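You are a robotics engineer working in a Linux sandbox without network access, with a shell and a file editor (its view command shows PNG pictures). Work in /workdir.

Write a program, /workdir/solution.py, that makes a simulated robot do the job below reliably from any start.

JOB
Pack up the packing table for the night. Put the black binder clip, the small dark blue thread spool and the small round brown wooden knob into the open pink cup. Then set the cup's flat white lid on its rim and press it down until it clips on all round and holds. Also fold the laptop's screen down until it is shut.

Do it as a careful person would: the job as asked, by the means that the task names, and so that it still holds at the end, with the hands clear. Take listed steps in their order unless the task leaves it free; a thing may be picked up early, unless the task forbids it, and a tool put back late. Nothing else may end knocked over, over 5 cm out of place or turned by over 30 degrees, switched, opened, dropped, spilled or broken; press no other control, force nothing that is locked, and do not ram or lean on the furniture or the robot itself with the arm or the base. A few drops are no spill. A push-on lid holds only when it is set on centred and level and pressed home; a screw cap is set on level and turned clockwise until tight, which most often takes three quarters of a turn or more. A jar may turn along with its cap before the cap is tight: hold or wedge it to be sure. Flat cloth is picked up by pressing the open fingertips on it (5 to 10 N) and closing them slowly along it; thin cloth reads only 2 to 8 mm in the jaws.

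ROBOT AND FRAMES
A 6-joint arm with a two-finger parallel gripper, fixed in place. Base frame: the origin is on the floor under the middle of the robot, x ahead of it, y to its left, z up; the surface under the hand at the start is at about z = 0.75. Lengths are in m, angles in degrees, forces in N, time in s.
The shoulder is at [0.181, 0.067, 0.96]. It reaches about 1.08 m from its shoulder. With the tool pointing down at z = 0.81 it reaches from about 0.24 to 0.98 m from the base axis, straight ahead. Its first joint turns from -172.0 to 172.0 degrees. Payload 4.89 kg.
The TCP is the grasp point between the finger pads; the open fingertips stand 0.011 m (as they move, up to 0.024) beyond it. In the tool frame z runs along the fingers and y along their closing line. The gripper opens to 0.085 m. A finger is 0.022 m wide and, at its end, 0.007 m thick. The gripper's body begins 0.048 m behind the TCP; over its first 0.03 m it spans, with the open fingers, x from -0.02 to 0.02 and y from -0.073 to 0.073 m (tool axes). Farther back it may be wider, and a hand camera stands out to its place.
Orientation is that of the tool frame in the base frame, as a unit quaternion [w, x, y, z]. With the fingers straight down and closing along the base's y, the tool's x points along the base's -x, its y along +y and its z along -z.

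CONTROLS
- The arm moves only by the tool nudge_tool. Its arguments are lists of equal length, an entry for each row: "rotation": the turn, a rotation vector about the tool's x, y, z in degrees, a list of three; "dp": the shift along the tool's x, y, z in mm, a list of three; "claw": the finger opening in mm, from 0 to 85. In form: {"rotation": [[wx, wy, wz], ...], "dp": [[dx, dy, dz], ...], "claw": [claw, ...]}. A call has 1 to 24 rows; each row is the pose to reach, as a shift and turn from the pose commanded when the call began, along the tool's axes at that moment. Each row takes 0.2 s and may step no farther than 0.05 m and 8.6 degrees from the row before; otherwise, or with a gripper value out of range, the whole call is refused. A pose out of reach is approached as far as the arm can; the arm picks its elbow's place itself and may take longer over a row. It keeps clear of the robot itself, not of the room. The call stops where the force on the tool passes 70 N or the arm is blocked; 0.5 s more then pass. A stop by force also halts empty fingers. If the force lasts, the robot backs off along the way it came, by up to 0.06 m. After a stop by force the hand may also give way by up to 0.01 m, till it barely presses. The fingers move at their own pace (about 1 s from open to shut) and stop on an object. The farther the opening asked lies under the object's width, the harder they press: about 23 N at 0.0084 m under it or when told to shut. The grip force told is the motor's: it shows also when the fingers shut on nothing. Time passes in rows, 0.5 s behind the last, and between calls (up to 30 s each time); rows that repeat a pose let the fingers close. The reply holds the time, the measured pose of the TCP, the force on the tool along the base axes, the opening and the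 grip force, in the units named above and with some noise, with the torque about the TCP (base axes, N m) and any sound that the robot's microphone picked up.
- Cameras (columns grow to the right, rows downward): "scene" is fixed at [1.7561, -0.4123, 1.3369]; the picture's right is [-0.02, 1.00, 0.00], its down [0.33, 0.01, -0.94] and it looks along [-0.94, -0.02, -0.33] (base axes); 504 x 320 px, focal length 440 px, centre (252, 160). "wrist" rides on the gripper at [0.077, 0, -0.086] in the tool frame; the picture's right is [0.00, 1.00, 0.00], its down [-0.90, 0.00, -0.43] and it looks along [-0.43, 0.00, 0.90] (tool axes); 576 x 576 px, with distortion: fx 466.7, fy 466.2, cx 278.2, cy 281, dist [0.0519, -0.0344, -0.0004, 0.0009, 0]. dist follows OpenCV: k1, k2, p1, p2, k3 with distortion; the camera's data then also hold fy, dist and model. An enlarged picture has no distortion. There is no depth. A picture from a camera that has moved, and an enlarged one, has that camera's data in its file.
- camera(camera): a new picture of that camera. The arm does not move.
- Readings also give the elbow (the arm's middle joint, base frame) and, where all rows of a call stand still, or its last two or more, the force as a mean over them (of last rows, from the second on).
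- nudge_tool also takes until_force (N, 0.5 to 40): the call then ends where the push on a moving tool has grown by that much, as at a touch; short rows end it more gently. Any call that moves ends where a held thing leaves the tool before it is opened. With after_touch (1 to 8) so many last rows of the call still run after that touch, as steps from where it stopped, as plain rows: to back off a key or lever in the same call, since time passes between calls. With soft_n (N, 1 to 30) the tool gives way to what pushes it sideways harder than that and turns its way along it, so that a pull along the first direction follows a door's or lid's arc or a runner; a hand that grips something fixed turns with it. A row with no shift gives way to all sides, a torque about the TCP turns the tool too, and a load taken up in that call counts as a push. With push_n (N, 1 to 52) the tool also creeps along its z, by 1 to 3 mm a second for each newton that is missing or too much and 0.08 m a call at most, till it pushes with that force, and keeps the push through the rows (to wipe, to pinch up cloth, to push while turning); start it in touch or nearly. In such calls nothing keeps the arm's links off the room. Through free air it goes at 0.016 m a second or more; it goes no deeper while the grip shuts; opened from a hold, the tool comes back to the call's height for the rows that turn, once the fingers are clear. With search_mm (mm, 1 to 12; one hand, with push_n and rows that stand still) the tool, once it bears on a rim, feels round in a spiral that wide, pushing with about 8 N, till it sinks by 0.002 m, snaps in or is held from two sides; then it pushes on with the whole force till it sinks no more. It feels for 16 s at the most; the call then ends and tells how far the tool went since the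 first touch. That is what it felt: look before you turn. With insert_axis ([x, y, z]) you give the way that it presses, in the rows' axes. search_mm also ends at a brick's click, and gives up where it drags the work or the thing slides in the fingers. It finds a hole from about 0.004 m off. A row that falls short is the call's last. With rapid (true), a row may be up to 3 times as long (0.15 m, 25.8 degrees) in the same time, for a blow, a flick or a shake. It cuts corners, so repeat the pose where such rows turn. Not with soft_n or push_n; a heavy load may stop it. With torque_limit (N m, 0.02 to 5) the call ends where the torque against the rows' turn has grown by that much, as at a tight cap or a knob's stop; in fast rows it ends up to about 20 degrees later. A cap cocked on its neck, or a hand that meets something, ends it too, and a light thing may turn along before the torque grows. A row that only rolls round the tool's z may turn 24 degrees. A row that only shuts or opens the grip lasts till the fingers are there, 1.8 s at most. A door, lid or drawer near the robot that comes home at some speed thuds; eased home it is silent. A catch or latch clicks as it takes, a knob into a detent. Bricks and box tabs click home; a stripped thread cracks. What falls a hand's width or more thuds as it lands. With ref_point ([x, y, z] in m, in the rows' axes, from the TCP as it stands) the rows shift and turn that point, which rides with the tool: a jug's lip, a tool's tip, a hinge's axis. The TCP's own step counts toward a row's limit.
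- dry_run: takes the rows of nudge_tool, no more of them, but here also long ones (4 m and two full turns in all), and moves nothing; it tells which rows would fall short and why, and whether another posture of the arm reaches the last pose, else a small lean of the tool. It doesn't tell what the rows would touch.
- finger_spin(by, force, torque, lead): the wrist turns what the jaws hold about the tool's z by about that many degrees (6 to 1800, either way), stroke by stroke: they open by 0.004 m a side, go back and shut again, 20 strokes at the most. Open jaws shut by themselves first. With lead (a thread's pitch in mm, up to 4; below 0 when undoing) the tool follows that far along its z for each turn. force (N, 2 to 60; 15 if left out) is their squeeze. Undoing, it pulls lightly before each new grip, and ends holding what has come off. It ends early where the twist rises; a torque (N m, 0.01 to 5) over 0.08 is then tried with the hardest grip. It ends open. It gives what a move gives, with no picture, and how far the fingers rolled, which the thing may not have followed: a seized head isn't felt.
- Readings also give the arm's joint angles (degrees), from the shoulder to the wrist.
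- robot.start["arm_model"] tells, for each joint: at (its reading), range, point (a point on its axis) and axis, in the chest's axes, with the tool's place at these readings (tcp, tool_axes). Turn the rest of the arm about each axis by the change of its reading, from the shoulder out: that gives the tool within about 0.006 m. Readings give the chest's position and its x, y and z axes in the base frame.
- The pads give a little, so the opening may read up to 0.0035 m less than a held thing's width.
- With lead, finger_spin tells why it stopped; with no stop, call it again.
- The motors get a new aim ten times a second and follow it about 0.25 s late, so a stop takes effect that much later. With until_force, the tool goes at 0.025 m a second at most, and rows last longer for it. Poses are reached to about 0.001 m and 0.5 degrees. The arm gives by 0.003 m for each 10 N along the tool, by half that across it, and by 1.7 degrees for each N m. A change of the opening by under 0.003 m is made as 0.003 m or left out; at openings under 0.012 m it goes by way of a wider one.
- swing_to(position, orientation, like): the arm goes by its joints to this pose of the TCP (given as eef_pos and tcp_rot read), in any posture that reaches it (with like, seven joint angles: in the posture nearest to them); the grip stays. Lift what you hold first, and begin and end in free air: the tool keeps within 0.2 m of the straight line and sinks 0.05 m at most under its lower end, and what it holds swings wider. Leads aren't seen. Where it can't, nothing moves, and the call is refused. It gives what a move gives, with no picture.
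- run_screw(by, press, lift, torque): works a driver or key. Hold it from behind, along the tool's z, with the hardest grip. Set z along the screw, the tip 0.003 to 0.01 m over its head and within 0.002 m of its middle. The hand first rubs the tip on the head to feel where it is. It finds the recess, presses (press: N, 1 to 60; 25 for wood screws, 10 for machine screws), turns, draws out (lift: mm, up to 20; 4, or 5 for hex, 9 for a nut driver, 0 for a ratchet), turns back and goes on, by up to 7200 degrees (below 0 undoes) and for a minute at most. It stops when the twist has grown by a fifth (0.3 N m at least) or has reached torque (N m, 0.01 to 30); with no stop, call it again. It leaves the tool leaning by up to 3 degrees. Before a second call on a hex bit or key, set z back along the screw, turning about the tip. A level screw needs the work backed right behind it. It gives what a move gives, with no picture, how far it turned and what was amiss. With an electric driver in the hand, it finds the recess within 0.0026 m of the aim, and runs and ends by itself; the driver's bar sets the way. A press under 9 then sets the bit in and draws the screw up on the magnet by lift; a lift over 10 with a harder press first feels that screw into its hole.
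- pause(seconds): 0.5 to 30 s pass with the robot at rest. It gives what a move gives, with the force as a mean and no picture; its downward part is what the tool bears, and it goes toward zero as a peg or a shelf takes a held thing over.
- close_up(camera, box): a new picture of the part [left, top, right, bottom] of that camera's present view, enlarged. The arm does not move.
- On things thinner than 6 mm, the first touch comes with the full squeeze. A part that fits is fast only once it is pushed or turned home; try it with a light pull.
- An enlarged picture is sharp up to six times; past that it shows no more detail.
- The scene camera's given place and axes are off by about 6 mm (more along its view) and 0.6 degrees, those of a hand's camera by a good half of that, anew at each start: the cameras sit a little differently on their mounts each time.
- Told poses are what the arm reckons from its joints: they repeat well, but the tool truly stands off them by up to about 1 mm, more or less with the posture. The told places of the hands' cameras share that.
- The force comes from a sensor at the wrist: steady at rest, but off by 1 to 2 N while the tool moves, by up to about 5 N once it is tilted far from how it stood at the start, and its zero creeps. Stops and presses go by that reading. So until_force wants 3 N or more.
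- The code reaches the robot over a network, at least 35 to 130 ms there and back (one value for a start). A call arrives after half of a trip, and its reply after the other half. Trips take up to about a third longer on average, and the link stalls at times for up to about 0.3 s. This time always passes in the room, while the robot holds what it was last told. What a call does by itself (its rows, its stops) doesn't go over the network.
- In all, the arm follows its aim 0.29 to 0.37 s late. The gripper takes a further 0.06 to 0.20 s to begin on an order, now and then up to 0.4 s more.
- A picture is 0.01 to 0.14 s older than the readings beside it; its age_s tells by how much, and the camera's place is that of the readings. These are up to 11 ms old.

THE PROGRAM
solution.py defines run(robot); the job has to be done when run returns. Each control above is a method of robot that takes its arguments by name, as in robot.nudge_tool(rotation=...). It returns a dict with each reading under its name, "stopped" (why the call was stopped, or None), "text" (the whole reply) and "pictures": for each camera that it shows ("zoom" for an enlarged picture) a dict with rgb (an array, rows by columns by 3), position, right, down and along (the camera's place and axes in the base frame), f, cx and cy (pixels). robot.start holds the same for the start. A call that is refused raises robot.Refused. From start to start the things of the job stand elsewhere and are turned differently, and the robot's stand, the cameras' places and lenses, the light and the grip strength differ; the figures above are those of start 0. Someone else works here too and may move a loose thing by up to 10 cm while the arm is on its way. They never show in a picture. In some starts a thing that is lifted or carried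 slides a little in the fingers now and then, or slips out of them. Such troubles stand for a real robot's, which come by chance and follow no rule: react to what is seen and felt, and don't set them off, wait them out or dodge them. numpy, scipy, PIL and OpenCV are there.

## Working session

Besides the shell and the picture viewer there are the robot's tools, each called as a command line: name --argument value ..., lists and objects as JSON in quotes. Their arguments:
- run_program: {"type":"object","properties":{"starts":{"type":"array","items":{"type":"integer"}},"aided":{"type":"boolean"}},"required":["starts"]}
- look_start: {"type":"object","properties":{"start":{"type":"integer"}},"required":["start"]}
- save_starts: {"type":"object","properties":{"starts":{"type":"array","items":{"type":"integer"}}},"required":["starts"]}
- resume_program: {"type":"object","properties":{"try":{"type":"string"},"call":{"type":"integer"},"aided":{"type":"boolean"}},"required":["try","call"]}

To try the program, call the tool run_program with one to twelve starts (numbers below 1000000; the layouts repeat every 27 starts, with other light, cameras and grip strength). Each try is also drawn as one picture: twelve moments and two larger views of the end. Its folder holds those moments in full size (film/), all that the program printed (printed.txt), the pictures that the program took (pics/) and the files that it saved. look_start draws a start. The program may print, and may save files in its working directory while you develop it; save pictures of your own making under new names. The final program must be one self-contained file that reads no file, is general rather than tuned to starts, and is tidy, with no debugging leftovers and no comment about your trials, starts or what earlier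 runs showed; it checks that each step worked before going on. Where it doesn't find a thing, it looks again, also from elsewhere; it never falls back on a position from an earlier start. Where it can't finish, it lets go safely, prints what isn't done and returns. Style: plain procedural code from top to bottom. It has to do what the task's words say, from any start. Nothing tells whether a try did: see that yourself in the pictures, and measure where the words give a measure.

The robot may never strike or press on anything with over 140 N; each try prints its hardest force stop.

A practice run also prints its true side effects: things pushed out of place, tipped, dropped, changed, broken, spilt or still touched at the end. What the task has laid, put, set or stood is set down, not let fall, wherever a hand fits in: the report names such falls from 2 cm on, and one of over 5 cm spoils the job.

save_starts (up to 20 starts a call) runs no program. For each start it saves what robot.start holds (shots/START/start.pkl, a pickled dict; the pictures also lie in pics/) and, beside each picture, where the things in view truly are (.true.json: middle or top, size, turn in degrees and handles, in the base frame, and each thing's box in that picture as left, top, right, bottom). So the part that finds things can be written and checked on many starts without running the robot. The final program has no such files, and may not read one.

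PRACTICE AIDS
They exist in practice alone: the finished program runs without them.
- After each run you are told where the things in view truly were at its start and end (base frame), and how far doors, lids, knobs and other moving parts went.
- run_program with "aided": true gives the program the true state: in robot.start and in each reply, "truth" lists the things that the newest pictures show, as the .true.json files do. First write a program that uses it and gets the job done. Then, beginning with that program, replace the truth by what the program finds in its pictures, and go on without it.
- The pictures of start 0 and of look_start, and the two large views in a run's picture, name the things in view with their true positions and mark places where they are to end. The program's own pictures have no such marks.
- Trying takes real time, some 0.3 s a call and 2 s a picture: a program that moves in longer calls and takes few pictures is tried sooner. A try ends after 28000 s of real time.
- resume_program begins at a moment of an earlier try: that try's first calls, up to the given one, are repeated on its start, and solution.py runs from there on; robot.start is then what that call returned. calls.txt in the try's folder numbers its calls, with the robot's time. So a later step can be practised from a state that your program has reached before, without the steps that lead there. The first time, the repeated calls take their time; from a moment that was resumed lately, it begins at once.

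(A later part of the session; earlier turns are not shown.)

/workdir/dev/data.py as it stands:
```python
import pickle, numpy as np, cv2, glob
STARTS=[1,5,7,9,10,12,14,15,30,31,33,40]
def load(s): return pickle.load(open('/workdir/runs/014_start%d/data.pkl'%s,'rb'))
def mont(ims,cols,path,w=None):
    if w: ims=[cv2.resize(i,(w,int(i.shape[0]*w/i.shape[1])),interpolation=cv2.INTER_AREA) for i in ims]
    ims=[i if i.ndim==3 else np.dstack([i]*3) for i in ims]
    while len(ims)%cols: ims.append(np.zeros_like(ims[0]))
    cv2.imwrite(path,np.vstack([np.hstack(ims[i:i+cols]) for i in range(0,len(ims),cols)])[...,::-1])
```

```bash
cd /workdir && cat src/d_move.py src/e_items.py
```

```text
# ------------------------------------------------------------------ moving

def note(reply):
    w, x, y, z = reply['tcp_rot']
    S.update(tcp=np.array(reply['eef_pos'], float), tool=Rotation.from_quat([x, y, z, w]).as_matrix(),
             width=reply['width'], force=np.array(reply['force'], float), text=reply.get('text', ''))
    return reply.get('stopped')


def between(start, start_tool, goal, goal_tool, step, turn):
    """Poses along a straight line; the wrist turns the way that keeps it within its range."""
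    first, last = angles_of(start_tool), angles_of(goal_tool)
    count = int(np.ceil(max(np.linalg.norm(goal - start) / step, np.abs(last - first).sum() / turn, 1)))
    return [(start + (goal - start) * k / count, tool_axes(*(first + (last - first) * k / count)))
            for k in range(1, count + 1)]


def send(poses, **options):
    """Go through the poses. Returns why the arm stopped early, or None."""
    while poses:
        tcp, tool = S['tcp'], S['tool']
        catch_up = between(tcp, tool, *poses[0], 0.049, 8.5)[:-1]
        if len(catch_up) > 12:
            return 'out of reach'
        rows, poses = (catch_up + poses)[:24], (catch_up + poses)[24:]
        stopped = note(S['robot'].nudge_tool(
            rotation=[Rotation.from_matrix(tool.T @ axes).as_rotvec(degrees=True).tolist() for _, axes in rows],
            dp=[(1000 * tool.T @ (point - tcp)).tolist() for point, _ in rows],
            claw=[S['claw']] * len(rows), **options))
        if stopped:
            return stopped
    return None


def move(goal, tool=None, step=0.04, **options):
    """Go in a straight line, by this step a row."""
    tool = S['tool'] if tool is None else tool
    return send(between(S['tcp'], S['tool'], np.asarray(goal, float), tool, step, 200 * max(step, 0.015)), **options)


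def settle(goal, tool):
    """Go the last bit to a pose, as exactly as the arm can."""
    for _ in range(3):
        if move(goal, tool, 0.01) or np.linalg.norm(S['tcp'] - goal) < 0.0003:
            break


def jaws(opening):
    S['claw'] = 1000.0 * opening
    send([(S['tcp'], S['tool'])])


def wrist_joints(tcps, tool):
    """For each place of the TCP: the three joints behind the hand, and whether the arm reaches there."""
    outer = tcps - 0.242 * tool[:, 2]
    x, y = (outer - SHOULDER)[:, :2].T
    turn = np.arctan2(y, x) - np.arcsin(0.134 / np.maximum(np.hypot(x, y), 0.2))
    side = np.column_stack([-np.sin(turn), np.cos(turn), np.zeros(len(turn))])
    forward = np.cross(tool[:, 2], side)
    middle = outer - 0.1 * forward / np.linalg.norm(forward, axis=1, keepdims=True)
    inner = middle - 0.134 * side
    span = np.linalg.norm(inner - SHOULDER, axis=1)
    reached = (np.hypot(x, y) > 0.21) & (span > 0.165) & (span < 0.805)
    return np.stack([outer, middle, inner], axis=1), reached


def hand_shape(width):
    """Balls (x, y, z, radius) in the tool's frame that outline the hand."""
    tip, half = tip_length(width), width / 2
    edge = [(half, tip), (half + 0.007, tip), (half + 0.0135, tip - 0.006), (half + 0.0135, tip - 0.036),
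            (half + 0.031, tip - 0.043), (0.07, -0.075), (0.07, -0.095)]
    outline = np.vstack([np.linspace(a, b, 3)[:-1] for a, b in zip(edge, edge[1:])])
    balls = [(x, side * y, z, 0) for x in (-0.011, 0.011) for side in (-1, 1) for y, z in outline]
    balls += [(0, y, -0.068, 0.02) for y in (-0.04, 0, 0.04)]
    balls += [(0, 0, z, 0.043) for z in (-0.11, -0.14, -0.17, -0.2)]
    balls += [(x, 0, -0.102, 0.026) for x in (-0.035, 0.05, 0.08)]
    return np.array(balls)


def laptop_gaps(points):
    """How far each point is from the laptop's base and screen."""
    gap = np.ones(len(points))
    for angle in () if S['laptop'] is None else (0, S['laptop'][3]):
        yaw = S['laptop'][2]
        axes = np.column_stack([heading(yaw + 90), screen_way(yaw, angle), screen_way(yaw, angle + 90)])
        local = (points - at_height(S['laptop'], HINGE_Z)) @ axes - [0, LAPTOP_D / 2, 0]
        gap = np.minimum(gap, np.max(np.abs(local) - [LAPTOP_W / 2, LAPTOP_D / 2, 0.005], axis=1))
    return gap


def gaps(points, ignore=()):
    """How far each point is from the laptop, the known things and the other things on the table."""
    cells = np.clip((points[:, :2] - MAP_LOW) / MAP_CELL, 0, np.array(S['room'].shape) - 1).astype(int)
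    room = S['room'][cells[:, 0], cells[:, 1]]
    gap = np.maximum(room, points[:, 2] - TABLE_Z - np.clip(0.085 - 2 * room, 0.085, 0.25))
    for name, place in S['at'].items():
        if name not in ignore:
            beside = np.linalg.norm(points[:, :2] - place[:2], axis=1) - RADIUS[name]
            gap = np.minimum(gap, np.maximum(beside, points[:, 2] - TABLE_Z - HEIGHT[name]))
    return np.minimum(gap, laptop_gaps(points))


def trouble(tcps, tool, shape, margin, ignore=()):
    """For each place of the TCP: by how much the hand lacks its margin of room. Out of reach counts as 1."""
    tcps = np.asarray(tcps)
    joints, reached = wrist_joints(tcps, tool)
    points = np.concatenate([tcps[:, None] + shape[:, :3] @ tool.T, joints], axis=1)
    gap = gaps(points.reshape(-1, 3), ignore).reshape(len(tcps), -1) - np.append(shape[:, 3], [0.065] * 3)
    gap = gap.min(axis=1)
    return np.maximum(margin - gap, 0) + 4 * np.maximum(0.004 - gap, 0) + ~reached


def free_spots(room):
    """The spots of the table round the hand that have this much room, or else the most."""
    spots = plan_grid(S['tcp'] - 0.3, S['tcp'] + 0.3, 0.02, TABLE_Z).reshape(-1, 3)
    free = np.minimum(gaps(spots), spots[:, 0] - S['front_edge'])
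    return spots[free >= min(room, free.max())]


def carrying_risk(places):
    """A load goes low and away from the table's edge, but above the rim wherever the cup may stand by now."""
    near_cup = np.linalg.norm((places - S['at']['cup'])[:, :2], axis=1) < 0.15 if 'cup' in S['at'] else False
    return (25 * (places[:, 2] - TABLE_Z) + 40 * np.maximum(S['front_edge'] + 0.09 - places[:, 0], 0)
            + 200 * near_cup * np.maximum(RIM_Z + 0.05 - places[:, 2], 0))


def route(goal, tool, load):
    """Poses along the straight line, bent in x and z in the cheapest way that leaves the hand room."""
    start = S['tcp']
    shape = np.vstack([hand_shape(max(S['width'], S['claw'] / 1000)), *load])
    line = between(start, S['tool'], goal, tool, 0.02 if len(load) else 0.033, 8)
    line = [(start, S['tool'])] * 10 + line + [(goal, tool)] * 10
    bends = 0.02 * np.array([(x, 0, z) for x in range(-12, 5) for z in range(-6, 13)])
    changes = bends[:, None] - bends
    straight = np.linalg.norm(bends, axis=1).argmin()
    total, sources = np.where(np.arange(len(bends)) == straight, 0, np.inf), []
    for (before, _), (point, axes) in zip(line, line[1:]):
        places = point + bends
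        rate = 1 + 1000 * trouble(places, axes, shape, 0.025) + (carrying_risk(places) if len(load) else 0)
        rate[places[:, 2] < min(start[2], goal[2]) - 0.001] = np.inf
        costs = total + rate[:, None] * (np.linalg.norm(changes + point - before, axis=2) + 0.005)
        costs[np.abs(changes).max(axis=2) > 0.03] = np.inf
        sources.append(costs.argmin(axis=1))
        total = costs.min(axis=1)
    picks = [straight]
    for source in sources[::-1]:
        picks.insert(0, source[picks[0]])
    points = np.array([point for point, _ in line]) + bends[picks]
    points[1:-1] = (points[:-2] + 2 * points[1:-1] + points[2:]) / 4
    return [(points[k], line[k][1]) for k in range(1, len(line))
            if np.linalg.norm(points[k] - points[k - 1]) > 1e-6 or line[k][1] is not line[k - 1][1]]


def travel(goal, tool, load=()):
    """Go round or over what stands in the way, with a load that is given as balls."""
    return send(route(goal, tool, load))


# ----------------------------------------------------------------- looking

def look():
    """A picture from the hand's camera, once the arm stands still."""
    send([(S['tcp'], S['tool'])])
    return make_view(S['robot'].camera(camera='wrist')['pictures']['wrist'], S['tcp'], S['tool'], S['width'])


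def look_from(x, y, z, yaw, lean):
    S['claw'] = 85.0
    travel(np.array([x, y, z]), tool_axes(yaw, lean))
    return look()


def remember(name, sighting):
    S['at'][name] = at_height(sighting[1], TABLE_Z)
    if name == 'clip':
        S['clip_yaw'] = sighting[2]


def believe(name, sightings):
    """Note the place that the sightings agree on best. Returns whether there is one."""
    sure = [sighting for sighting in sightings if sighting[0] > SURE[name]]
    if sure:
        remember(name, max(sure, key=lambda one: 4 * one[0] + sum(
            other[0] for other in sure if apart(one[1], other[1]) < 0.012)))
    return bool(sure)


def follow(view, name):
    """Whether the view shows the thing near its last place; if so, its new place is noted."""
    for sighting in spot(view, name):
        shift = apart(sighting[1], S['at'][name])
        if sighting[0] > SURE[name] - (0.2 if shift < 0.012 else 0) and shift < 0.16:
            remember(name, sighting)
            return True
    return False


def front_edge(views):
    """The x at which the table begins."""
    grid = plan_grid(MAP_LOW, MAP_HIGH, MAP_CELL, TABLE_Z)
    light = np.any([sample(view['open'] & (view['bright'] > -0.45), project(view, grid)) for view in views], axis=0)
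    return grid[np.argmax(light.mean(axis=1) > 0.5), 0, 0]


def map_table(views):
    """For each spot of the table: how far it is from anything that is no part of the job."""
    grid = plan_grid(MAP_LOW, MAP_HIGH, MAP_CELL, TABLE_Z)
    clear = grid[..., 0] < S['front_edge'] + 0.015
    for view in views:
        cup = cv2.dilate(colour_mask(view, 'cup').astype(np.uint8), np.ones((9, 9), np.uint8))
        clear |= sample(view['open'] & (table_like(view) | (view['bright'] > 0) | cup), project(view, grid)) > 0
    for name, place in S['at'].items():
        clear |= np.linalg.norm(grid - place, axis=2) < RADIUS[name] + 0.018
    if S['laptop'] is not None:
        local = grid - at_height(S['laptop'], TABLE_Z)
        clear |= ((np.abs(local @ heading(S['laptop'][2]) - 0.04) < LAPTOP_D - 0.02)
                  & (np.abs(local @ heading(S['laptop'][2] + 90)) < LAPTOP_W / 2 + 0.025))
    clear = cv2.medianBlur(clear.astype(np.uint8), 5)
    outside, inside = (cv2.distanceTransform(mask, cv2.DIST_L2, 5) for mask in (clear, 1 - clear))
    S['room'] = MAP_CELL * (outside - inside - 0.5)


def survey():
    """Look over the whole table, calibrate the camera and find the things."""
    views = [look_from(*station) for station in STATIONS]
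    if not calibrate(views[3:]):
        print('The camera could not be calibrated on the table.')
    views = [mounted(view, S['mount']) for view in views]
    S['front_edge'] = front_edge(views)
    S['laptop'] = laptop_in(views[2])
    if S['laptop'] is None:
        find_laptop()
    for name in RADIUS:
        if not believe(name, [sighting for view in views for sighting in spot(view, name)]):
            search(name)
    map_table(views)


def search(name, last=None):
    """Look for a thing that is not where it was: first above its last place, then all over the table."""
    stations = list(MORE_STATIONS + STATIONS[:5])
    last = S['at'].pop(name, last)
    if last is not None:
        yaw = bearing(last - SHOULDER)
        stations.sort(key=lambda station: apart(station, last))
        stations = [(*(last - 0.06 * heading(yaw))[:2], 1.06, yaw + turn, 0) for turn in (0, -50)] + stations
    sightings = []
    for station in stations:
        sightings += spot(look_from(*station), name)
        if any(sighting[0] > SURE[name] + 0.1 for sighting in sightings):
            break
    return believe(name, sightings)


def close_look(name, plan):
    """Bring the hand to the pose that plan() gives and see the thing from there, following it if it has moved.

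    Returns the view, or None if the thing is not to be found.
    """
    for _ in range(6):
        if name not in S['at'] and not search(name):
            return None
        before = S['at'][name]
        S['claw'] = 85.0
        travel(*plan())
        view = look()
        shifted = 0.0
        for other in list(S['at']):
            old = S['at'][other]
            if follow(view, other):
                shifted = max(shifted, apart(old, S['at'][other]))
        if S['at'][name] is before:
            if not search(name):
                return None
        elif shifted < 0.012:
            return view
    return None


# ------------------------------------------------- small things into the cup

def grasp_point(name, tool):
    """Where the TCP goes for the pads to take the upper part of the thing."""
    place = S['at'][name] + (0.002 * heading(S['clip_yaw']) if name == 'clip' else 0)
    slant = 0.011 * abs(tool[2, 0]) + 0.037 * abs(tool[2, 1])
    pads = max(0.006 if name in S['fallen'] else GRIP_HEIGHT[name], 0.003 + slant) + 0.006 * abs(tool[2, 2])
    return at_height(place, TABLE_Z + pads) - (tip_length(0.03) - 0.006) * tool[:, 2]


def plan_grasp(name, failed):
    """The pose above the thing from which the fingers can come down with most room, unlike the failed ones."""
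    outward = bearing(S['at'][name] - SHOULDER)
    yaws = yaws_along(S['clip_yaw']) if name == 'clip' else range(-165, 76, 15)
    shape = hand_shape(OPENING)
    # The clip is taken with the lean that the hand needs at the cup, so that it lands flat there.
    best_lean = lean_of(plan_release()) if name == 'clip' else 0

    def cost(option):
        yaw, lean, roll = option
        tool = tool_axes(*option)
        way = grasp_point(name, tool) - np.outer([0, 0.03, 0.07, HOVER], tool[:, 2])
        alike = sum(max(15 - np.degrees(Rotation.from_matrix(old.T @ tool).magnitude()), 0) for old in failed)
        return (1000 * trouble(way, tool, shape, 0.018, [name]).sum() + alike
                + 0.3 * abs(lean - best_lean) + abs(roll) + 0.04 * abs(yaw - outward))

    tool = tool_axes(*min(product(yaws, (0, 10, 20, 30, 40, -10, -20), (0, -15, 15)), key=cost))
    return grasp_point(name, tool) - HOVER * tool[:, 2], tool


def holding():
    return 0.008 < S['width'] < OPENING - 0.003


def pick(name):
    """Take the thing and lift it a little. Returns whether it is in the hand."""
    tool = S['tool']
    if name == 'clip':
        twist = (S['clip_yaw'] - bearing(np.cross(tool[:, 1], UP)) + 90) % 180 - 90
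        tool = Rotation.from_euler('z', twist, degrees=True).as_matrix() @ tool
        S['handles_ahead'] = -np.sign(heading(S['clip_yaw']) @ tool[:, 0])
    point = grasp_point(name, tool)
    S['claw'] = 1000 * OPENING
    move(point - 0.07 * tool[:, 2], tool, 0.02)
    if move(point, tool, 0.005, until_force=4):
        move(S['tcp'] - 0.003 * tool[:, 2])
    if np.linalg.norm(S['tcp'] - point) < 0.016:
        jaws(0)
        if holding():
            move(point - 0.03 * tool[:, 2], tool, 0.015)
    if holding() and S['claw'] == 0:
        return True
    jaws(OPENING)
    move(point - HOVER * tool[:, 2], tool, 0.02)
    return False


def release_point(tool, offset, depth=1.0):
    """Where the TCP goes for the fingertips to be this deep in the cup and this far ahead, as far as they fit."""
    lean = np.radians(lean_of(tool))
    depth = min(depth, 0.039 * np.cos(lean) - 0.011 * np.sin(lean))
    offset = max(offset, depth * np.tan(lean) - 0.016)
    return at_height(S['at']['cup'], RIM_Z - depth) + offset * ahead_of(tool) - tip_length(0.03) * tool[:, 2]


def plan_release():
    """The most upright tool that reaches into the cup."""
    outward = bearing(S['at']['cup'] - SHOULDER)

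    def cost(option):
        tool = tool_axes(outward + option[0], option[1])
        way = release_point(tool, 0.012) + np.outer([0, 0.07, 0.14], UP)
        return 1000 * trouble(way, tool, hand_shape(0.04), 0.015, ['cup']).sum() + option[1] + 0.05 * abs(option[0])

    turn, lean = min(product(range(-60, 61, 15), range(0, 41, 2)), key=cost)
    return tool_axes(outward + turn, lean)


def above_cup(rise):
    tool = plan_release()
    return release_point(tool, 0) + rise * UP, tool


def carry_to_cup(load):
    """Bring the load above the cup. Returns whether it is there and the cup is seen below it."""
    for _ in range(3):
        before = S['at']['cup']
        travel(*above_cup(0.075), load)
        if not holding():
            return False
        if follow(look(), 'cup') and apart(before, S['at']['cup']) < 0.01:
            return holding()
        if S['at']['cup'] is before:
            move(S['tcp'] + 0.14 * UP - 0.03 * ahead_of(S['tool']), None, 0.02)
            if not holding() or not follow(look(), 'cup'):
                return False
    return False


def lower_into_cup(tool, offset, force, least):
    """Lower the load till it touches, let go if the fingertips are at least this deep, and come out.

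    Returns how deep they came.
    """
    top = release_point(tool, offset, -0.022)
    move(top, tool, 0.01)
    if holding() and move(release_point(tool, offset), tool, 0.004, until_force=force) and holding():
        move(S['tcp'] + 0.001 * UP)
    depth = top[2] - 0.022 - S['tcp'][2]
    if holding() and depth > least:
        jaws(S['width'] + 0.008)
    move(top + 0.008 * UP, tool, 0.012)
    return depth


def release_in_cup(name):
    """Find a spot in the cup where the thing lies under the rim. Returns whether it was let go of there."""
    tool, depths = S['tool'], {}
    for offset in np.multiply(CUP_SPOTS[name], S['handles_ahead'] if name == 'clip' else 1):
        if S['claw'] == 0 and holding():
            depths[offset] = lower_into_cup(tool, offset, 3, 0.017)
    if S['claw'] == 0 and holding() and name != 'clip':
        # The things inside stand in the way everywhere: ease them aside where they are lowest.
        lower_into_cup(tool, max(depths, key=depths.get), 7, 0.004)
    return S['claw'] > 0


def put_down(load):
    """Set what the hand holds on the nearest free spot of the table."""
    tool, shape = S['tool'], np.vstack([hand_shape(0.085), *load])
    spots = free_spots(0.08) + 0.04 * UP
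    spot = spots[np.argmin(10 * trouble(spots, tool, shape, 0.07) + np.linalg.norm(spots - S['tcp'], axis=1))]
    travel(spot + 0.03 * UP, tool, load)
    move(at_height(spot, TABLE_Z), tool, 0.004, until_force=3)
    jaws(min(S['width'] + 0.02, 0.085))
    move(spot + 0.08 * UP, tool, 0.02)


def lies_in_cup(name):
    view = close_look('cup', lambda: above_cup(0.14))
    return view is not None and shows_in_cup(view, name)


def pack(name):
    """Put the thing into the cup. Returns whether it is there."""
    failed = []
    for _ in range(10):
        if 'cup' not in S['at'] and not search('cup') or close_look(name, lambda: plan_grasp(name, failed)) is None:
            break
        if not pick(name):
            failed.append(S['tool'])
            continue
        del S['at'][name]
        load = [(x, 0, 0.026, 0.016) for x in ([0, -0.03 * S['handles_ahead']] if name == 'clip' else [0])]
        released = carry_to_cup(load) and release_in_cup(name)
        if S['claw'] == 0 and holding():
            put_down(load)
            S['at'][name] = at_height(S['tcp'], TABLE_Z)
            search('cup')
            continue
        last = S['tcp']
        move(last - 0.04 * S['tool'][:, 2])
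        S['fallen'].add(name)
        if apart(last, S['at']['cup']) < 0.1 and lies_in_cup(name):
            return True
        if not search(name, last):
            # It may lie hidden under the others.
            return released or 'cup' in S['at'] and lies_in_cup(name)
    return 'cup' in S['at'] and lies_in_cup(name)
```

```bash
cd /workdir && cat src/f_lid.py src/g_laptop.py src/z_run.py; cat dev/build.sh dev/dbg.py
```

```text
# ----------------------------------------------------------------- the lid

def lid_grip_point(tool, short, centre):
    """Where the TCP goes for the fingers' front corners to stand this much short of the lid's middle."""
    corner = centre - short * ahead_of(tool) + LID_PINCH * UP
    return corner - tool @ [-0.011, 0, 0.011]


def held_lid(points):
    """Points of the held lid, given from the middle of its lower edge, in the tool's frame."""
    tool = tool_axes(0, LID_LEAN)
    return (points + np.array([LID_AHEAD, 0, -lid_grip_point(tool, 0, np.zeros(3))[2]])) @ tool


def seat_point(tool):
    """Where the TCP goes for the held lid's near edge to lie level with the rim and just outside it."""
    return at_height(S['at']['cup'], RIM_Z) - LID_R * ahead_of(tool) - tool @ held_lid([-LID_R, 0, 0])


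def plan_seat():
    """The most upright tool that can set the lid on the cup, near edge first."""
    outward = bearing(S['at']['cup'] - SHOULDER)

    def cost(option):
        tool = tool_axes(*option)
        way = seat_point(tool) + [0 * UP, 0.03 * UP, -0.06 * ahead_of(tool), -0.12 * ahead_of(tool)]
        return (1000 * trouble(way, tool, hand_shape(0.085), 0.02, ['cup', 'lid']).sum()
                + option[1] + 0.05 * abs(option[0] - outward))

    return tool_axes(*min(product(outward + np.arange(-60, 61, 10), LID_LEAN + np.arange(4, 25, 2)), key=cost))


def above_seat():
    tool = plan_seat()
    return seat_point(tool) + 0.06 * UP, tool


def plan_lid_grip(facet):
    """The pose above the lid from which the fingers can take it by its edge, with room for it to slide."""
    seat_yaw = bearing(ahead_of(plan_seat()))

    def cost(yaw):
        tool = tool_axes(yaw, LID_LEAN)
        way = [lid_grip_point(tool, short, S['at']['lid']) + rise * UP
               for short, rise in ((0.019, 0), (0.032, 0), (0.032, 0.05), (0.032, HOVER))]
        slid = S['at']['lid'] + 0.025 * heading(yaw)
        return (1000 * trouble(way, tool, hand_shape(0.085), 0.018, ['lid']).sum()
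                + 500 * max(0.005 - gaps(slid + LID_R * circle(16), ['lid']).min(), 0)
                + 500 * max(S['front_edge'] + LID_R - slid[0], 0) + 0.05 * abs(yaw - seat_yaw))

    tool = tool_axes(min(np.arange(-157.5, 60, LID_FACET) + facet % LID_FACET, key=cost), LID_LEAN)
    return lid_grip_point(tool, 0.03, S['at']['lid']) + HOVER * UP, tool


def holding_lid():
    return S['claw'] < 85 and S['width'] > 0.081


def let_go_of_lid():
    jaws(0.085)
    move(S['tcp'] - 0.008 * ahead_of(S['tool']), None, 0.004)
    move(S['tcp'] + 0.06 * UP, None, 0.02)


def pick_lid():
    """The lid is wider than the jaws: slide them on to its near side and pinch it there."""
    tool = S['tool']
    start = lid_grip_point(tool, 0.03, S['at']['lid'])
    move(start + 0.016 * UP, tool, 0.02)
    if not move(start + 0.003 * UP, tool, 0.004, until_force=4):
        settle(start, tool)
        move(lid_grip_point(tool, 0.019, S['at']['lid']), tool, 0.002)
        jaws(0.077)
        if holding_lid():
            move(S['tcp'] + 0.02 * UP, tool, 0.01)
    if not holding_lid():
        let_go_of_lid()
    return holding_lid()


def seat_lid():
    """Carry the lid over the cup, hook its near edge over the rim and slide it forward into its seat."""
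    tool = plan_seat()
    seat, ahead = seat_point(tool), ahead_of(tool)
    load = [(*point, 0.005) for point in held_lid((LID_R - 0.005) * circle(12) + 0.005 * UP)]
    del S['at']['lid']
    travel(seat - 0.12 * ahead + 0.006 * UP, tool, load)
    if holding_lid():
        move(seat - 0.004 * ahead + 0.006 * UP, tool, 0.015)
    if holding_lid() and not cup_below(look()):
        put_down(load)
    if holding_lid():
        # The chord in the jaws shortens as the lid creeps forward.
        seat = seat - max(0.085 - S['width'] - 0.0004, 0) / 0.8 * ahead
        settle(seat - 0.004 * ahead + 0.004 * UP, tool)
        move(seat - 0.004 * ahead - 0.0035 * UP, tool, 0.001, until_force=3)
    if holding_lid():
        move(at_height(seat + 0.002 * ahead, S['tcp'][2] + 0.0003), tool, 0.001)
    S['at']['lid'] = at_height(S['tcp'] + LID_AHEAD * ahead_of(S['tool']), TABLE_Z)
    let_go_of_lid()


def tool_at_cup(way, width, extra_cost=lambda tool: 0):
    """The most upright tool that reaches, with room, the places at the cup that way(tool) gives."""
    outward = bearing(S['at']['cup'] - SHOULDER)

    def cost(option):
        tool = tool_axes(outward + option[0], option[1])
        return (1000 * trouble(way(tool), tool, hand_shape(width), 0.015, ['cup', 'lid']).sum()
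                + option[1] + 0.05 * abs(option[0]) + extra_cost(tool))

    turn, lean = min(product(range(-60, 61, 15), range(0, 45, 2)), key=cost)
    return tool_axes(outward + turn, lean)


def nudge_lid(lid):
    """Push a lid that lies askew from its low side, with both fingers, till its skirt meets the rim."""
    offset = at_height(lid, TABLE_Z) - S['at']['cup']
    low = heading(bearing(offset + 0.1 * lid_axes(lid)[:, 2]))
    length = max(offset @ low, 0.0015) + 0.004

    def way(tool):
        side = np.sign(low @ ahead_of(tool))
        back = side * ahead_of(tool)
        touch = at_height(lid, RIM_Z - 0.002) + 0.031 * back - tool @ [0.011 * side, 0, tip_length(0.075)]
        return [touch + 0.012 * back + 0.04 * UP, touch + 0.012 * back, touch, touch - length * low]

    tool = tool_at_cup(way, 0.075, lambda tool: 100 * (1 - abs(low @ ahead_of(tool))))
    above, beside, touch, end = way(tool)
    S['claw'] = 75.0
    travel(above, tool)
    if not move(beside, tool, 0.005, until_force=4) and not move(touch, tool, 0.003, until_force=5):
        move(end, tool, 0.0015, until_force=5)
    jaws(0.085)
    move(S['tcp'] + 0.4 * (beside - touch), tool, 0.003)
    move(S['tcp'] + 0.05 * UP, tool, 0.02)


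def press_lid():
    """Press the lid's middle with the shut fingers. Returns whether it was heard to clip on."""
    def way(tool):
        corner = tool @ [0.011 * min(abs(tool[2, 0]) / 0.05, 1), 0, tip_length(0)]
        return at_height(S['at']['cup'], RIM_Z + LID_H) - corner + np.outer([0, 0.04], UP)

    tool = tool_at_cup(way, 0)
    top, above = way(tool)
    S['claw'] = 0.0
    travel(top + 0.025 * UP, tool)
    jaws(0)
    free = S['force'][2]
    touched = move(top - 0.009 * UP, tool, 0.002, until_force=4)
    for _ in range(14 if touched else 0):
        if 'heard: snap' in S['text'] or S['force'][2] - free > 55 or S['tcp'][2] < top[2] - 0.012:
            break
        send([(S['tcp'] - 0.002 * UP, S['tool'])])
    snapped = 'heard: snap' in S['text']
    print('pressed %.4f %.0f' % (S['tcp'][2] - top[2], S['force'][2] - free))
    move(above, tool, 0.015)
    return snapped


def top_pinch(tool, foot):
    """Where the TCP goes to hold the top of the lid that stands on its edge here."""
    upright = UP - tool[2, 1] * tool[:, 1]
    return foot + 0.081 * upright / np.linalg.norm(upright) - tip_length(LID_H) * tool[:, 2]


def take_leaning_lid(foot, out):
    """Hook a finger behind the lid's top, raise the lid and pinch it. Returns whether it is in the hand."""
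    def hook(tool):
        finger = [0, -np.sign(tool[:, 1] @ out) * OPENING / 2, tip_length(OPENING)]
        return at_height(S['at']['cup'] + 0.012 * out, RIM_Z + 0.005) - tool @ finger

    def cost(tool):
        way = [hook(tool) + 0.04 * UP, hook(tool), top_pinch(tool, foot)]
        return (1000 * trouble(way, tool, hand_shape(OPENING), 0.015, ['cup']).sum()
                + lean_of(tool) + 60 * abs(tool[:, 2] @ out - 0.17))

    options = product(yaws_along(bearing(out) + 90), range(-20, 21, 5), range(-20, 21, 5))
    tool = min((tool_axes(*option) for option in options), key=cost)
    S['claw'] = 1000 * OPENING
    travel(hook(tool) + 0.04 * UP, tool)
    if not move(hook(tool), tool, 0.005, until_force=4) and not move(top_pinch(tool, foot), tool, 0.004, until_force=5):
        jaws(0)
        move(S['tcp'] + 0.01 * UP, tool, 0.005)
    return S['claw'] == 0 and S['width'] > 0.005


def lay_lid_flat(foot):
    """Stand the leaning lid on a free spot and let it slide down along a finger. Returns whether it was had."""
    S['at'].pop('lid', None)
    out = heading(bearing(foot - S['at']['cup']))
    taken = take_leaning_lid(foot, out)
    if taken:
        tool = tool_axes(*angles_of(S['tool'])[:2])
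        disc = [LID_R * (UP + x * ahead_of(tool) + z * UP) - top_pinch(tool, 0 * UP) for x, z, _ in circle(12)]
        spots = free_spots(LID_R + 0.035)
        lack = sum(trouble(top_pinch(tool, spots + k * LID_R * out), tool, hand_shape(OPENING), 0.02) for k in (-1, 1))
        foot = spots[np.argmin(20 * lack + np.linalg.norm(spots - foot, axis=1))] + LID_R * out
        taken = not travel(top_pinch(tool, foot) + 0.012 * UP, tool, [(*point @ tool, 0.005) for point in disc])
    if taken:
        move(top_pinch(tool, foot) - 0.004 * UP, tool, 0.002, until_force=3)
        jaws(OPENING)
        for tilt in np.radians([70, 60, 50, 40, 28]):
            top = foot + 2 * LID_R * (np.sin(tilt) * UP - np.cos(tilt) * out)
            move(top + 0.024 * out - 0.015 * UP - tip_length(OPENING) * tool[:, 2], tool, 0.006)
        move(S['tcp'] - 0.02 * out, tool, 0.005)
    S['at']['lid'] = foot - LID_R * out
    jaws(OPENING)
    move(S['tcp'] + 0.08 * UP, None, 0.02)
    return taken


def find_fallen_lid():
    """Look round the cup for the lid, and lay it flat if it leans there."""
    cup = S['at']['cup']
    for _ in range(3):
        views = [look_from(*(cup - 0.14 * heading(yaw))[:2], 1.02, yaw, 0)
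                 for yaw in bearing(cup - SHOULDER) + np.array([-30, 20])]
        foot = None if believe('lid', lid_in(views[0]) + lid_in(views[1])) else leaning_lid(views)
        if foot is None or lay_lid_flat(foot):
            return


def fetch_lid():
    """Take the lid from the table and lay it on the cup. Returns False if it cannot be had."""
    for attempt in range(15):
        # The skirt has flats, and only a pinch across two of them holds.
        twist = LID_FACET / 4 * (0, 0, 1, -1, 2)[attempt % 5]
        if close_look('lid', lambda: plan_lid_grip(S['facet'] + twist)) is None:
            return False
        if pick_lid():
            seat_lid()
            S['facet'] = bearing(ahead_of(S['tool']))
            return True
    return False


def close_cup():
    """Lay the lid on the cup and press it home. Returns whether it has clipped on and lies level."""
    snapped, presses = False, 0
    for turn in range(16):
        S['claw'] = 85.0
        travel(*above_seat())
        view = look()
        lid = lid_on_rim(view)
        print('lid', lid if lid is None else np.round(np.append(1000 * (lid[:3] - S['at']['cup']), np.degrees(lid[3:])), 1))
        if lid is None:
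            before, snapped, presses = S['at']['cup'], False, 0
            if turn > 0:
                find_fallen_lid()
            in_place = turn == 0 and follow(view, 'cup') and apart(before, S['at']['cup']) < 0.01
            if not (in_place or close_look('cup', above_seat)) or not fetch_lid():
                return False
        elif not level(lid):
            S['at']['cup'] = cup_under(view, lid)
            nudge_lid(lid)
        elif snapped or presses == 3:
            return snapped
        else:
            S['at']['cup'] = at_height(lid, TABLE_Z)
            snapped, presses = press_lid(), presses + 1
    return False


# -------------------------------------------------------------- the laptop

def on_screen(angle, radius, along):
    """The point of the screen's plane that lies this far from the hinge and this far left of its middle."""
    yaw = S['laptop'][2]
    return at_height(S['laptop'], HINGE_Z) + along * heading(yaw + 90) + radius * screen_way(yaw, angle)


def pinch_pose(angle, radius, twist=0):
    """The fingers across the screen's top edge, twisted about their tips in the sense that shuts it."""
    way, side = screen_way(S['laptop'][2], angle - twist), heading(S['laptop'][2] + 90)
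    return on_screen(angle, radius, 0.11) + tip_length(0.006) * way, np.column_stack([side, np.cross(side, way), -way])


def twisted_pinch(angle, radius):
    """The most twisted pinch that the arm reaches at this angle, or None."""
    for twist in range(PINCH_TWIST, -1, -1):
        tcp, tool = pinch_pose(angle, radius, twist)
        if wrist_joints(tcp[None], tool)[1][0]:
            return tcp, tool
    return None


def swing_screen():
    """Pinch the screen and turn it most of the way down. Returns whether it stayed in the fingers.

    A push on the upright screen would slide the whole laptop, so the twisted hand turns the stiff hinge.
    """
    angle, radius = S['laptop'][3], PINCH_RADIUS
    S['claw'] = 45.0
    if travel(*pinch_pose(angle, 0.27)) or move(*pinch_pose(angle, radius), 0.01, until_force=6):
        move(*pinch_pose(angle, 0.27), 0.02)
        return False
    send([(S['tcp'], S['tool'])] * 2)
    free = S['force']
    jaws(0)
    held = 0.003 < S['width'] < 0.012 and not move(*pinch_pose(angle, radius, PINCH_TWIST), 0.015)
    while held:
        arc = [a for a in angle - np.arange(2, 13, 2) if a > 52 and twisted_pinch(a, radius)]
        if not arc:
            break
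        held = not send([twisted_pinch(a, radius) for a in arc]) and S['width'] > 0.003
        angle = arc[-1]
        # Keep the push towards the hinge light; once the screen leans forward, it steadies the base.
        push = (S['force'] - free) @ screen_way(S['laptop'][2], angle)
        radius += np.clip(0.0003 * (push - (8 if angle < 85 else 0)), -0.003, 0.003)
    S['laptop'][3] = angle
    move(*pinch_pose(angle, radius), 0.015)
    jaws(0.045)
    move(*pinch_pose(angle, 0.25, -25), 0.012)
    return held


def push_screen():
    """Push the screen's back down with the shut fingers. Returns whether it is felt to lie on the keys."""
    tool, first = tool_axes(S['laptop'][2], 15), S['laptop'][3] + 15
    corner = tool @ [0.011, 0, tip_length(0)]
    S['claw'] = 0.0
    travel(on_screen(first, 0.2, 0.03) - corner, tool)
    send([(on_screen(a, 0.17 + 0.03 * a / first, 0.03) - corner, tool) for a in np.arange(first - 3, 7, -3)])
    shut = False
    for _ in range(3):
        touched = move(on_screen(-3, 0.17, 0.03) - corner, tool, 0.001, until_force=15)
        shut = bool(touched) and (S['tcp'] + corner)[2] < HINGE_Z + 0.007
        if shut or S['force'][2] > 35:
            break
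    move(S['tcp'] + 0.15 * UP)
    return shut


def find_laptop():
    """Look for the open laptop from above its keys. Returns whether it is seen."""
    x, y, z, yaw, lean = STATIONS[2]
    for dx, dy in ((0, 0), (0.04, 0.08), (0.02, -0.08), (-0.06, 0)):
        laptop = laptop_in(look_from(x + dx, y + dy, z, yaw, lean))
        if laptop is not None:
            S['laptop'] = laptop
            return True
    return False


def shut_laptop():
    """Returns whether the laptop is shut."""
    for _ in range(3):
        if not find_laptop() and (S['laptop'] is None or S['laptop'][3] > 85):
            return False
        if S['laptop'][3] < 85 or swing_screen():
            if push_screen():
                S['laptop'][3] = 0
                return True
    return False


# ------------------------------------------------------------------ the job

def clear_hand():
    """Set down whatever the fingers still hold and lift them clear."""
    if holding_lid() or S['claw'] == 0 and S['width'] > 0.02:
        put_down([(0, 0, 0.026, 0.016)])
    jaws(max(S['claw'] / 1000, 0.045))
    move(at_height(S['tcp'], max(S['tcp'][2], TABLE_Z + 0.2)))


def run(robot):
    S.clear()
    S.update(robot=robot, claw=85.0, mount=np.zeros(8), at={}, fallen=set(), laptop=None,
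             room=np.ones((1, 1)), handles_ahead=1, facet=LID_FACET / 2)
    note(robot.start)
    S['camera_place'] = S['tool'].T @ (np.array(robot.start['pictures']['wrist']['position']) - S['tcp'])
    done = dict.fromkeys(('clip in the cup', 'spool in the cup', 'knob in the cup', 'lid on', 'laptop shut'), False)
    try:
        survey()
        for name in ('clip', 'spool', 'knob'):
            done[name + ' in the cup'] = pack(name)
        if sum(done.values()) == 3:
            done['lid on'] = close_cup()
        done['laptop shut'] = shut_laptop()
    except robot.Refused as refusal:
        print('The robot refused a move:', refusal)
    try:
        clear_hand()
    except robot.Refused as refusal:
        print('The hand could not be taken clear:', refusal)
    left = [step for step in done if not done[step]]
    print('Not done: ' + ', '.join(left) if left else 'The table is packed up.')
cd /workdir; cat src/*.py > final.py; if [ "$1" = final ]; then cp final.py solution.py; else cat final.py dev/dbg.py $1 > solution.py; fi; python -m pyflakes solution.py 2>/dev/null; python -c "import solution"


# ---- debug wrapper (development only)
import pickle, time as _time
_N={'clip':'binder clip','spool':'thread spool','knob':'drawer knob','cup':'dessert cup','lid':'lid'}
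_D={'views':[],'T':{},'t':0}
class _Spy:
    def __init__(s,r): s._r=r; s.start=r.start; s.Refused=r.Refused; s.n=0
    def __getattr__(s,k):
        f=getattr(s._r,k)
        def g(**kw):
            r=f(**kw); s.n+=1; _D['t']=r.get('time',_D['t'])
            if k=='camera':
                _D['T'].update({t['name']:t for t in r.get('truth') or []})
                _D['views'].append(dict(tag=_D.get('tag'),n=s.n,pic=r['pictures'][kw['camera']],p=S['tcp'],R=S['tool'],w=S['width'],truth=r.get('truth') or [],mount=S['mount'],place=S['camera_place'],at=dict(S['at']),cast=S.get('cast'),held=S.get('lid_held')))
            else:
                h=[l for l in r['text'].split('\n') if l.startswith('heard')]
                if h or (r['stopped'] and ('until_force' not in kw or 'asked' not in r['stopped'] or _D.get('tag') in ('pick','release_in_cup','pick_lid','swing_screen'))):
                    print('  !',s.n,_D.get('tag'),(r['stopped'] or '')[:40],h or '',np.round(r['eef_pos'],4).tolist(),'w',r['width'])
            return r
        return g
def _tr(n):
    t=_D['T'].get(_N[n]); return t and np.array(t['centre'])
def _wrap(name,after=None):
    f=globals().get(name)
    if f is None: return
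    def g(*a,**k):
        old=_D.get('tag'); _D['tag']=name; _D['arg']=a
        try: r=f(*a,**k)
        finally: _D['tag']=old
        if after: after(a,r)
        return r
    globals()[name]=g
def _ang():
    return np.round(Rotation.from_matrix(S['tool']@np.diag([-1.,1,-1])).as_euler('ZYX',degrees=True)*[1,-1,1]).astype(int).tolist()
def _say(tag): return lambda a,r: print(' ',S['robot'].n,tag,*[x for x in a if isinstance(x,str)],r if r is None or isinstance(r,(bool,np.bool_,float,str)) else 'ok',_ang(),'w',S['width'])
_wrap('survey',lambda a,r: print('found',*['%s:%s'%(n,'?' if _tr(n) is None else '%.0f'%(1000*apart(p,_tr(n)))) for n,p in S['at'].items()],S['laptop'] is not None))
_wrap('close_look')
for _n in ('search','put_down','lay_lid_flat'): _wrap(_n,_say(_n))
for _n in ('pick','release_in_cup','pick_lid','press_lid','nudge_lid','swing_screen'): _wrap(_n,_say(_n))
for _n in ('carry_to_cup','seat_lid','push_screen','close_cup'): _wrap(_n)
_run=run
def run(robot):
    t0=_time.process_time()
    try: _run(_Spy(robot))
    finally:
        pickle.dump(_D['views'],open('data.pkl','wb')); print('t',_D['t'],'cpu %.0f'%(_time.process_time()-t0),'calls',S['robot'].n,'pics',len(_D['views']))
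```

```bash
cd /workdir && sh dev/build.sh && ls dev && cat dev/off.py && ls | head -50
```

```text
build.sh
data.py
dbg.py
e1.py
e10.py
e11.py
e12.py
e13.py
e2.py
e3.py
e4.py
e5.py
e6.py
e7.py
e8.py
e9.py
lib.py
mkstate.py
mont.py
mounts.pkl
mounts8.pkl
off.py
state.py
t1.py
t10.py
t11.py
t12.py
t13.py
t14.py
t15.py
t16.py
t17.py
t18.py
t19.py
t2.py
t20.py
t21.py
t22.py
t23.py
t24.py
t25.py
t26.py
t27.py
t28.py
t29.py
t3.py
t30.py
t31.py
t32.py
t33.py
t34.py
t35.py
t36.py
t37.py
t4.py
t40.py
t41.py
t42.py
t43.py
t44.py
t45.py
t46.py
t47.py
t48.py
t49.py
t5.py
t6.py
t7.py
t8.py
t9.py
v1.py
v2.py
v3.py
v4.py
x_far.py
x_lap.py
x_lean.py
x_lid.py
x_nud.py
x_reach.py
x_rel.py
x_rel2.py
x_step.py
import sys, time; sys.path.insert(0,'/workdir/dev')
from data import *
for f in sorted(glob.glob('/workdir/src/*.py')): exec(compile(open(f).read(),f,'exec'))
np.set_printoptions(precision=2,suppress=True,linewidth=200)
CLIP_PROFILE=((-0.010,0),(-0.008,0.016),(0.005,0.0125),(0.010,0.002))
def tip_length(w): return np.sqrt(0.0575**2-(0.037-(0.0853-w)/2)**2)-0.033
NAMES={'clip':'binder clip','spool':'thread spool','knob':'drawer knob','cup':'dessert cup','lid':'lid'}
def views_of(s,cal=False):
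    d=load(s); S.clear(); S['fallen']=set(); S['front_edge']=0; S['laptop']=None; S['camera_place']=np.array([.077,0,-.086]); S['mount']=np.zeros(8) if cal else pickle.load(open('/workdir/dev/mounts8.pkl','rb'))[s]
    V=[make_view(x['pic'],x['p'],x['R'],x['w']) for x in d]
    T={}
    for x in d:
        for t in x['truth']: T.setdefault(t['name'],t)
    for x,v in zip(d,V):
        T=dict(T,**{t['name']:t for t in x['truth']}); v['T']=T; v['rgb']=x['pic']['rgb']; v['tag']=x['tag']
    return V
def true_pos(v,n):
    t=v['T'][NAMES[n]]; c=np.array(t['centre'])
    if n=='clip': c=c-0.015*heading(t['yaw']+90)
    return c
def run_views(name):
    d=pickle.load(open(glob.glob('/workdir/runs/%s/**/data.pkl'%name,recursive=True)[0],'rb'))
    S.clear(); S.update(front_edge=0,camera_place=d[-1]['place'],mount=d[-1]['mount'],fallen=set(),laptop=None,room=np.ones((1,1))); V=[]; T={}
    for x in d:
        v=make_view(x['pic'],x['p'],x['R'],x['w']); T=dict(T,**{t['name']:t for t in x['truth']})
        v.update(T=T,rgb=x['pic']['rgb'],tag=x['tag'],n=x['n'],p=x['p'],R=x['R'],w=x['w'],at=x['at'],held=x.get('held')); V.append(v)
    return V
def lab(v,im=None):
    im=(v['rgb'] if im is None else im).copy(); cv2.putText(im,'%d %s'%(v['n'],v['tag']),(5,25),0,0.8,(255,255,0),2); return im
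dev
final.py
m.png
m0.png
m1.png
mw.png
pics
runs
shots
show.py
solution.py
src
start0
```

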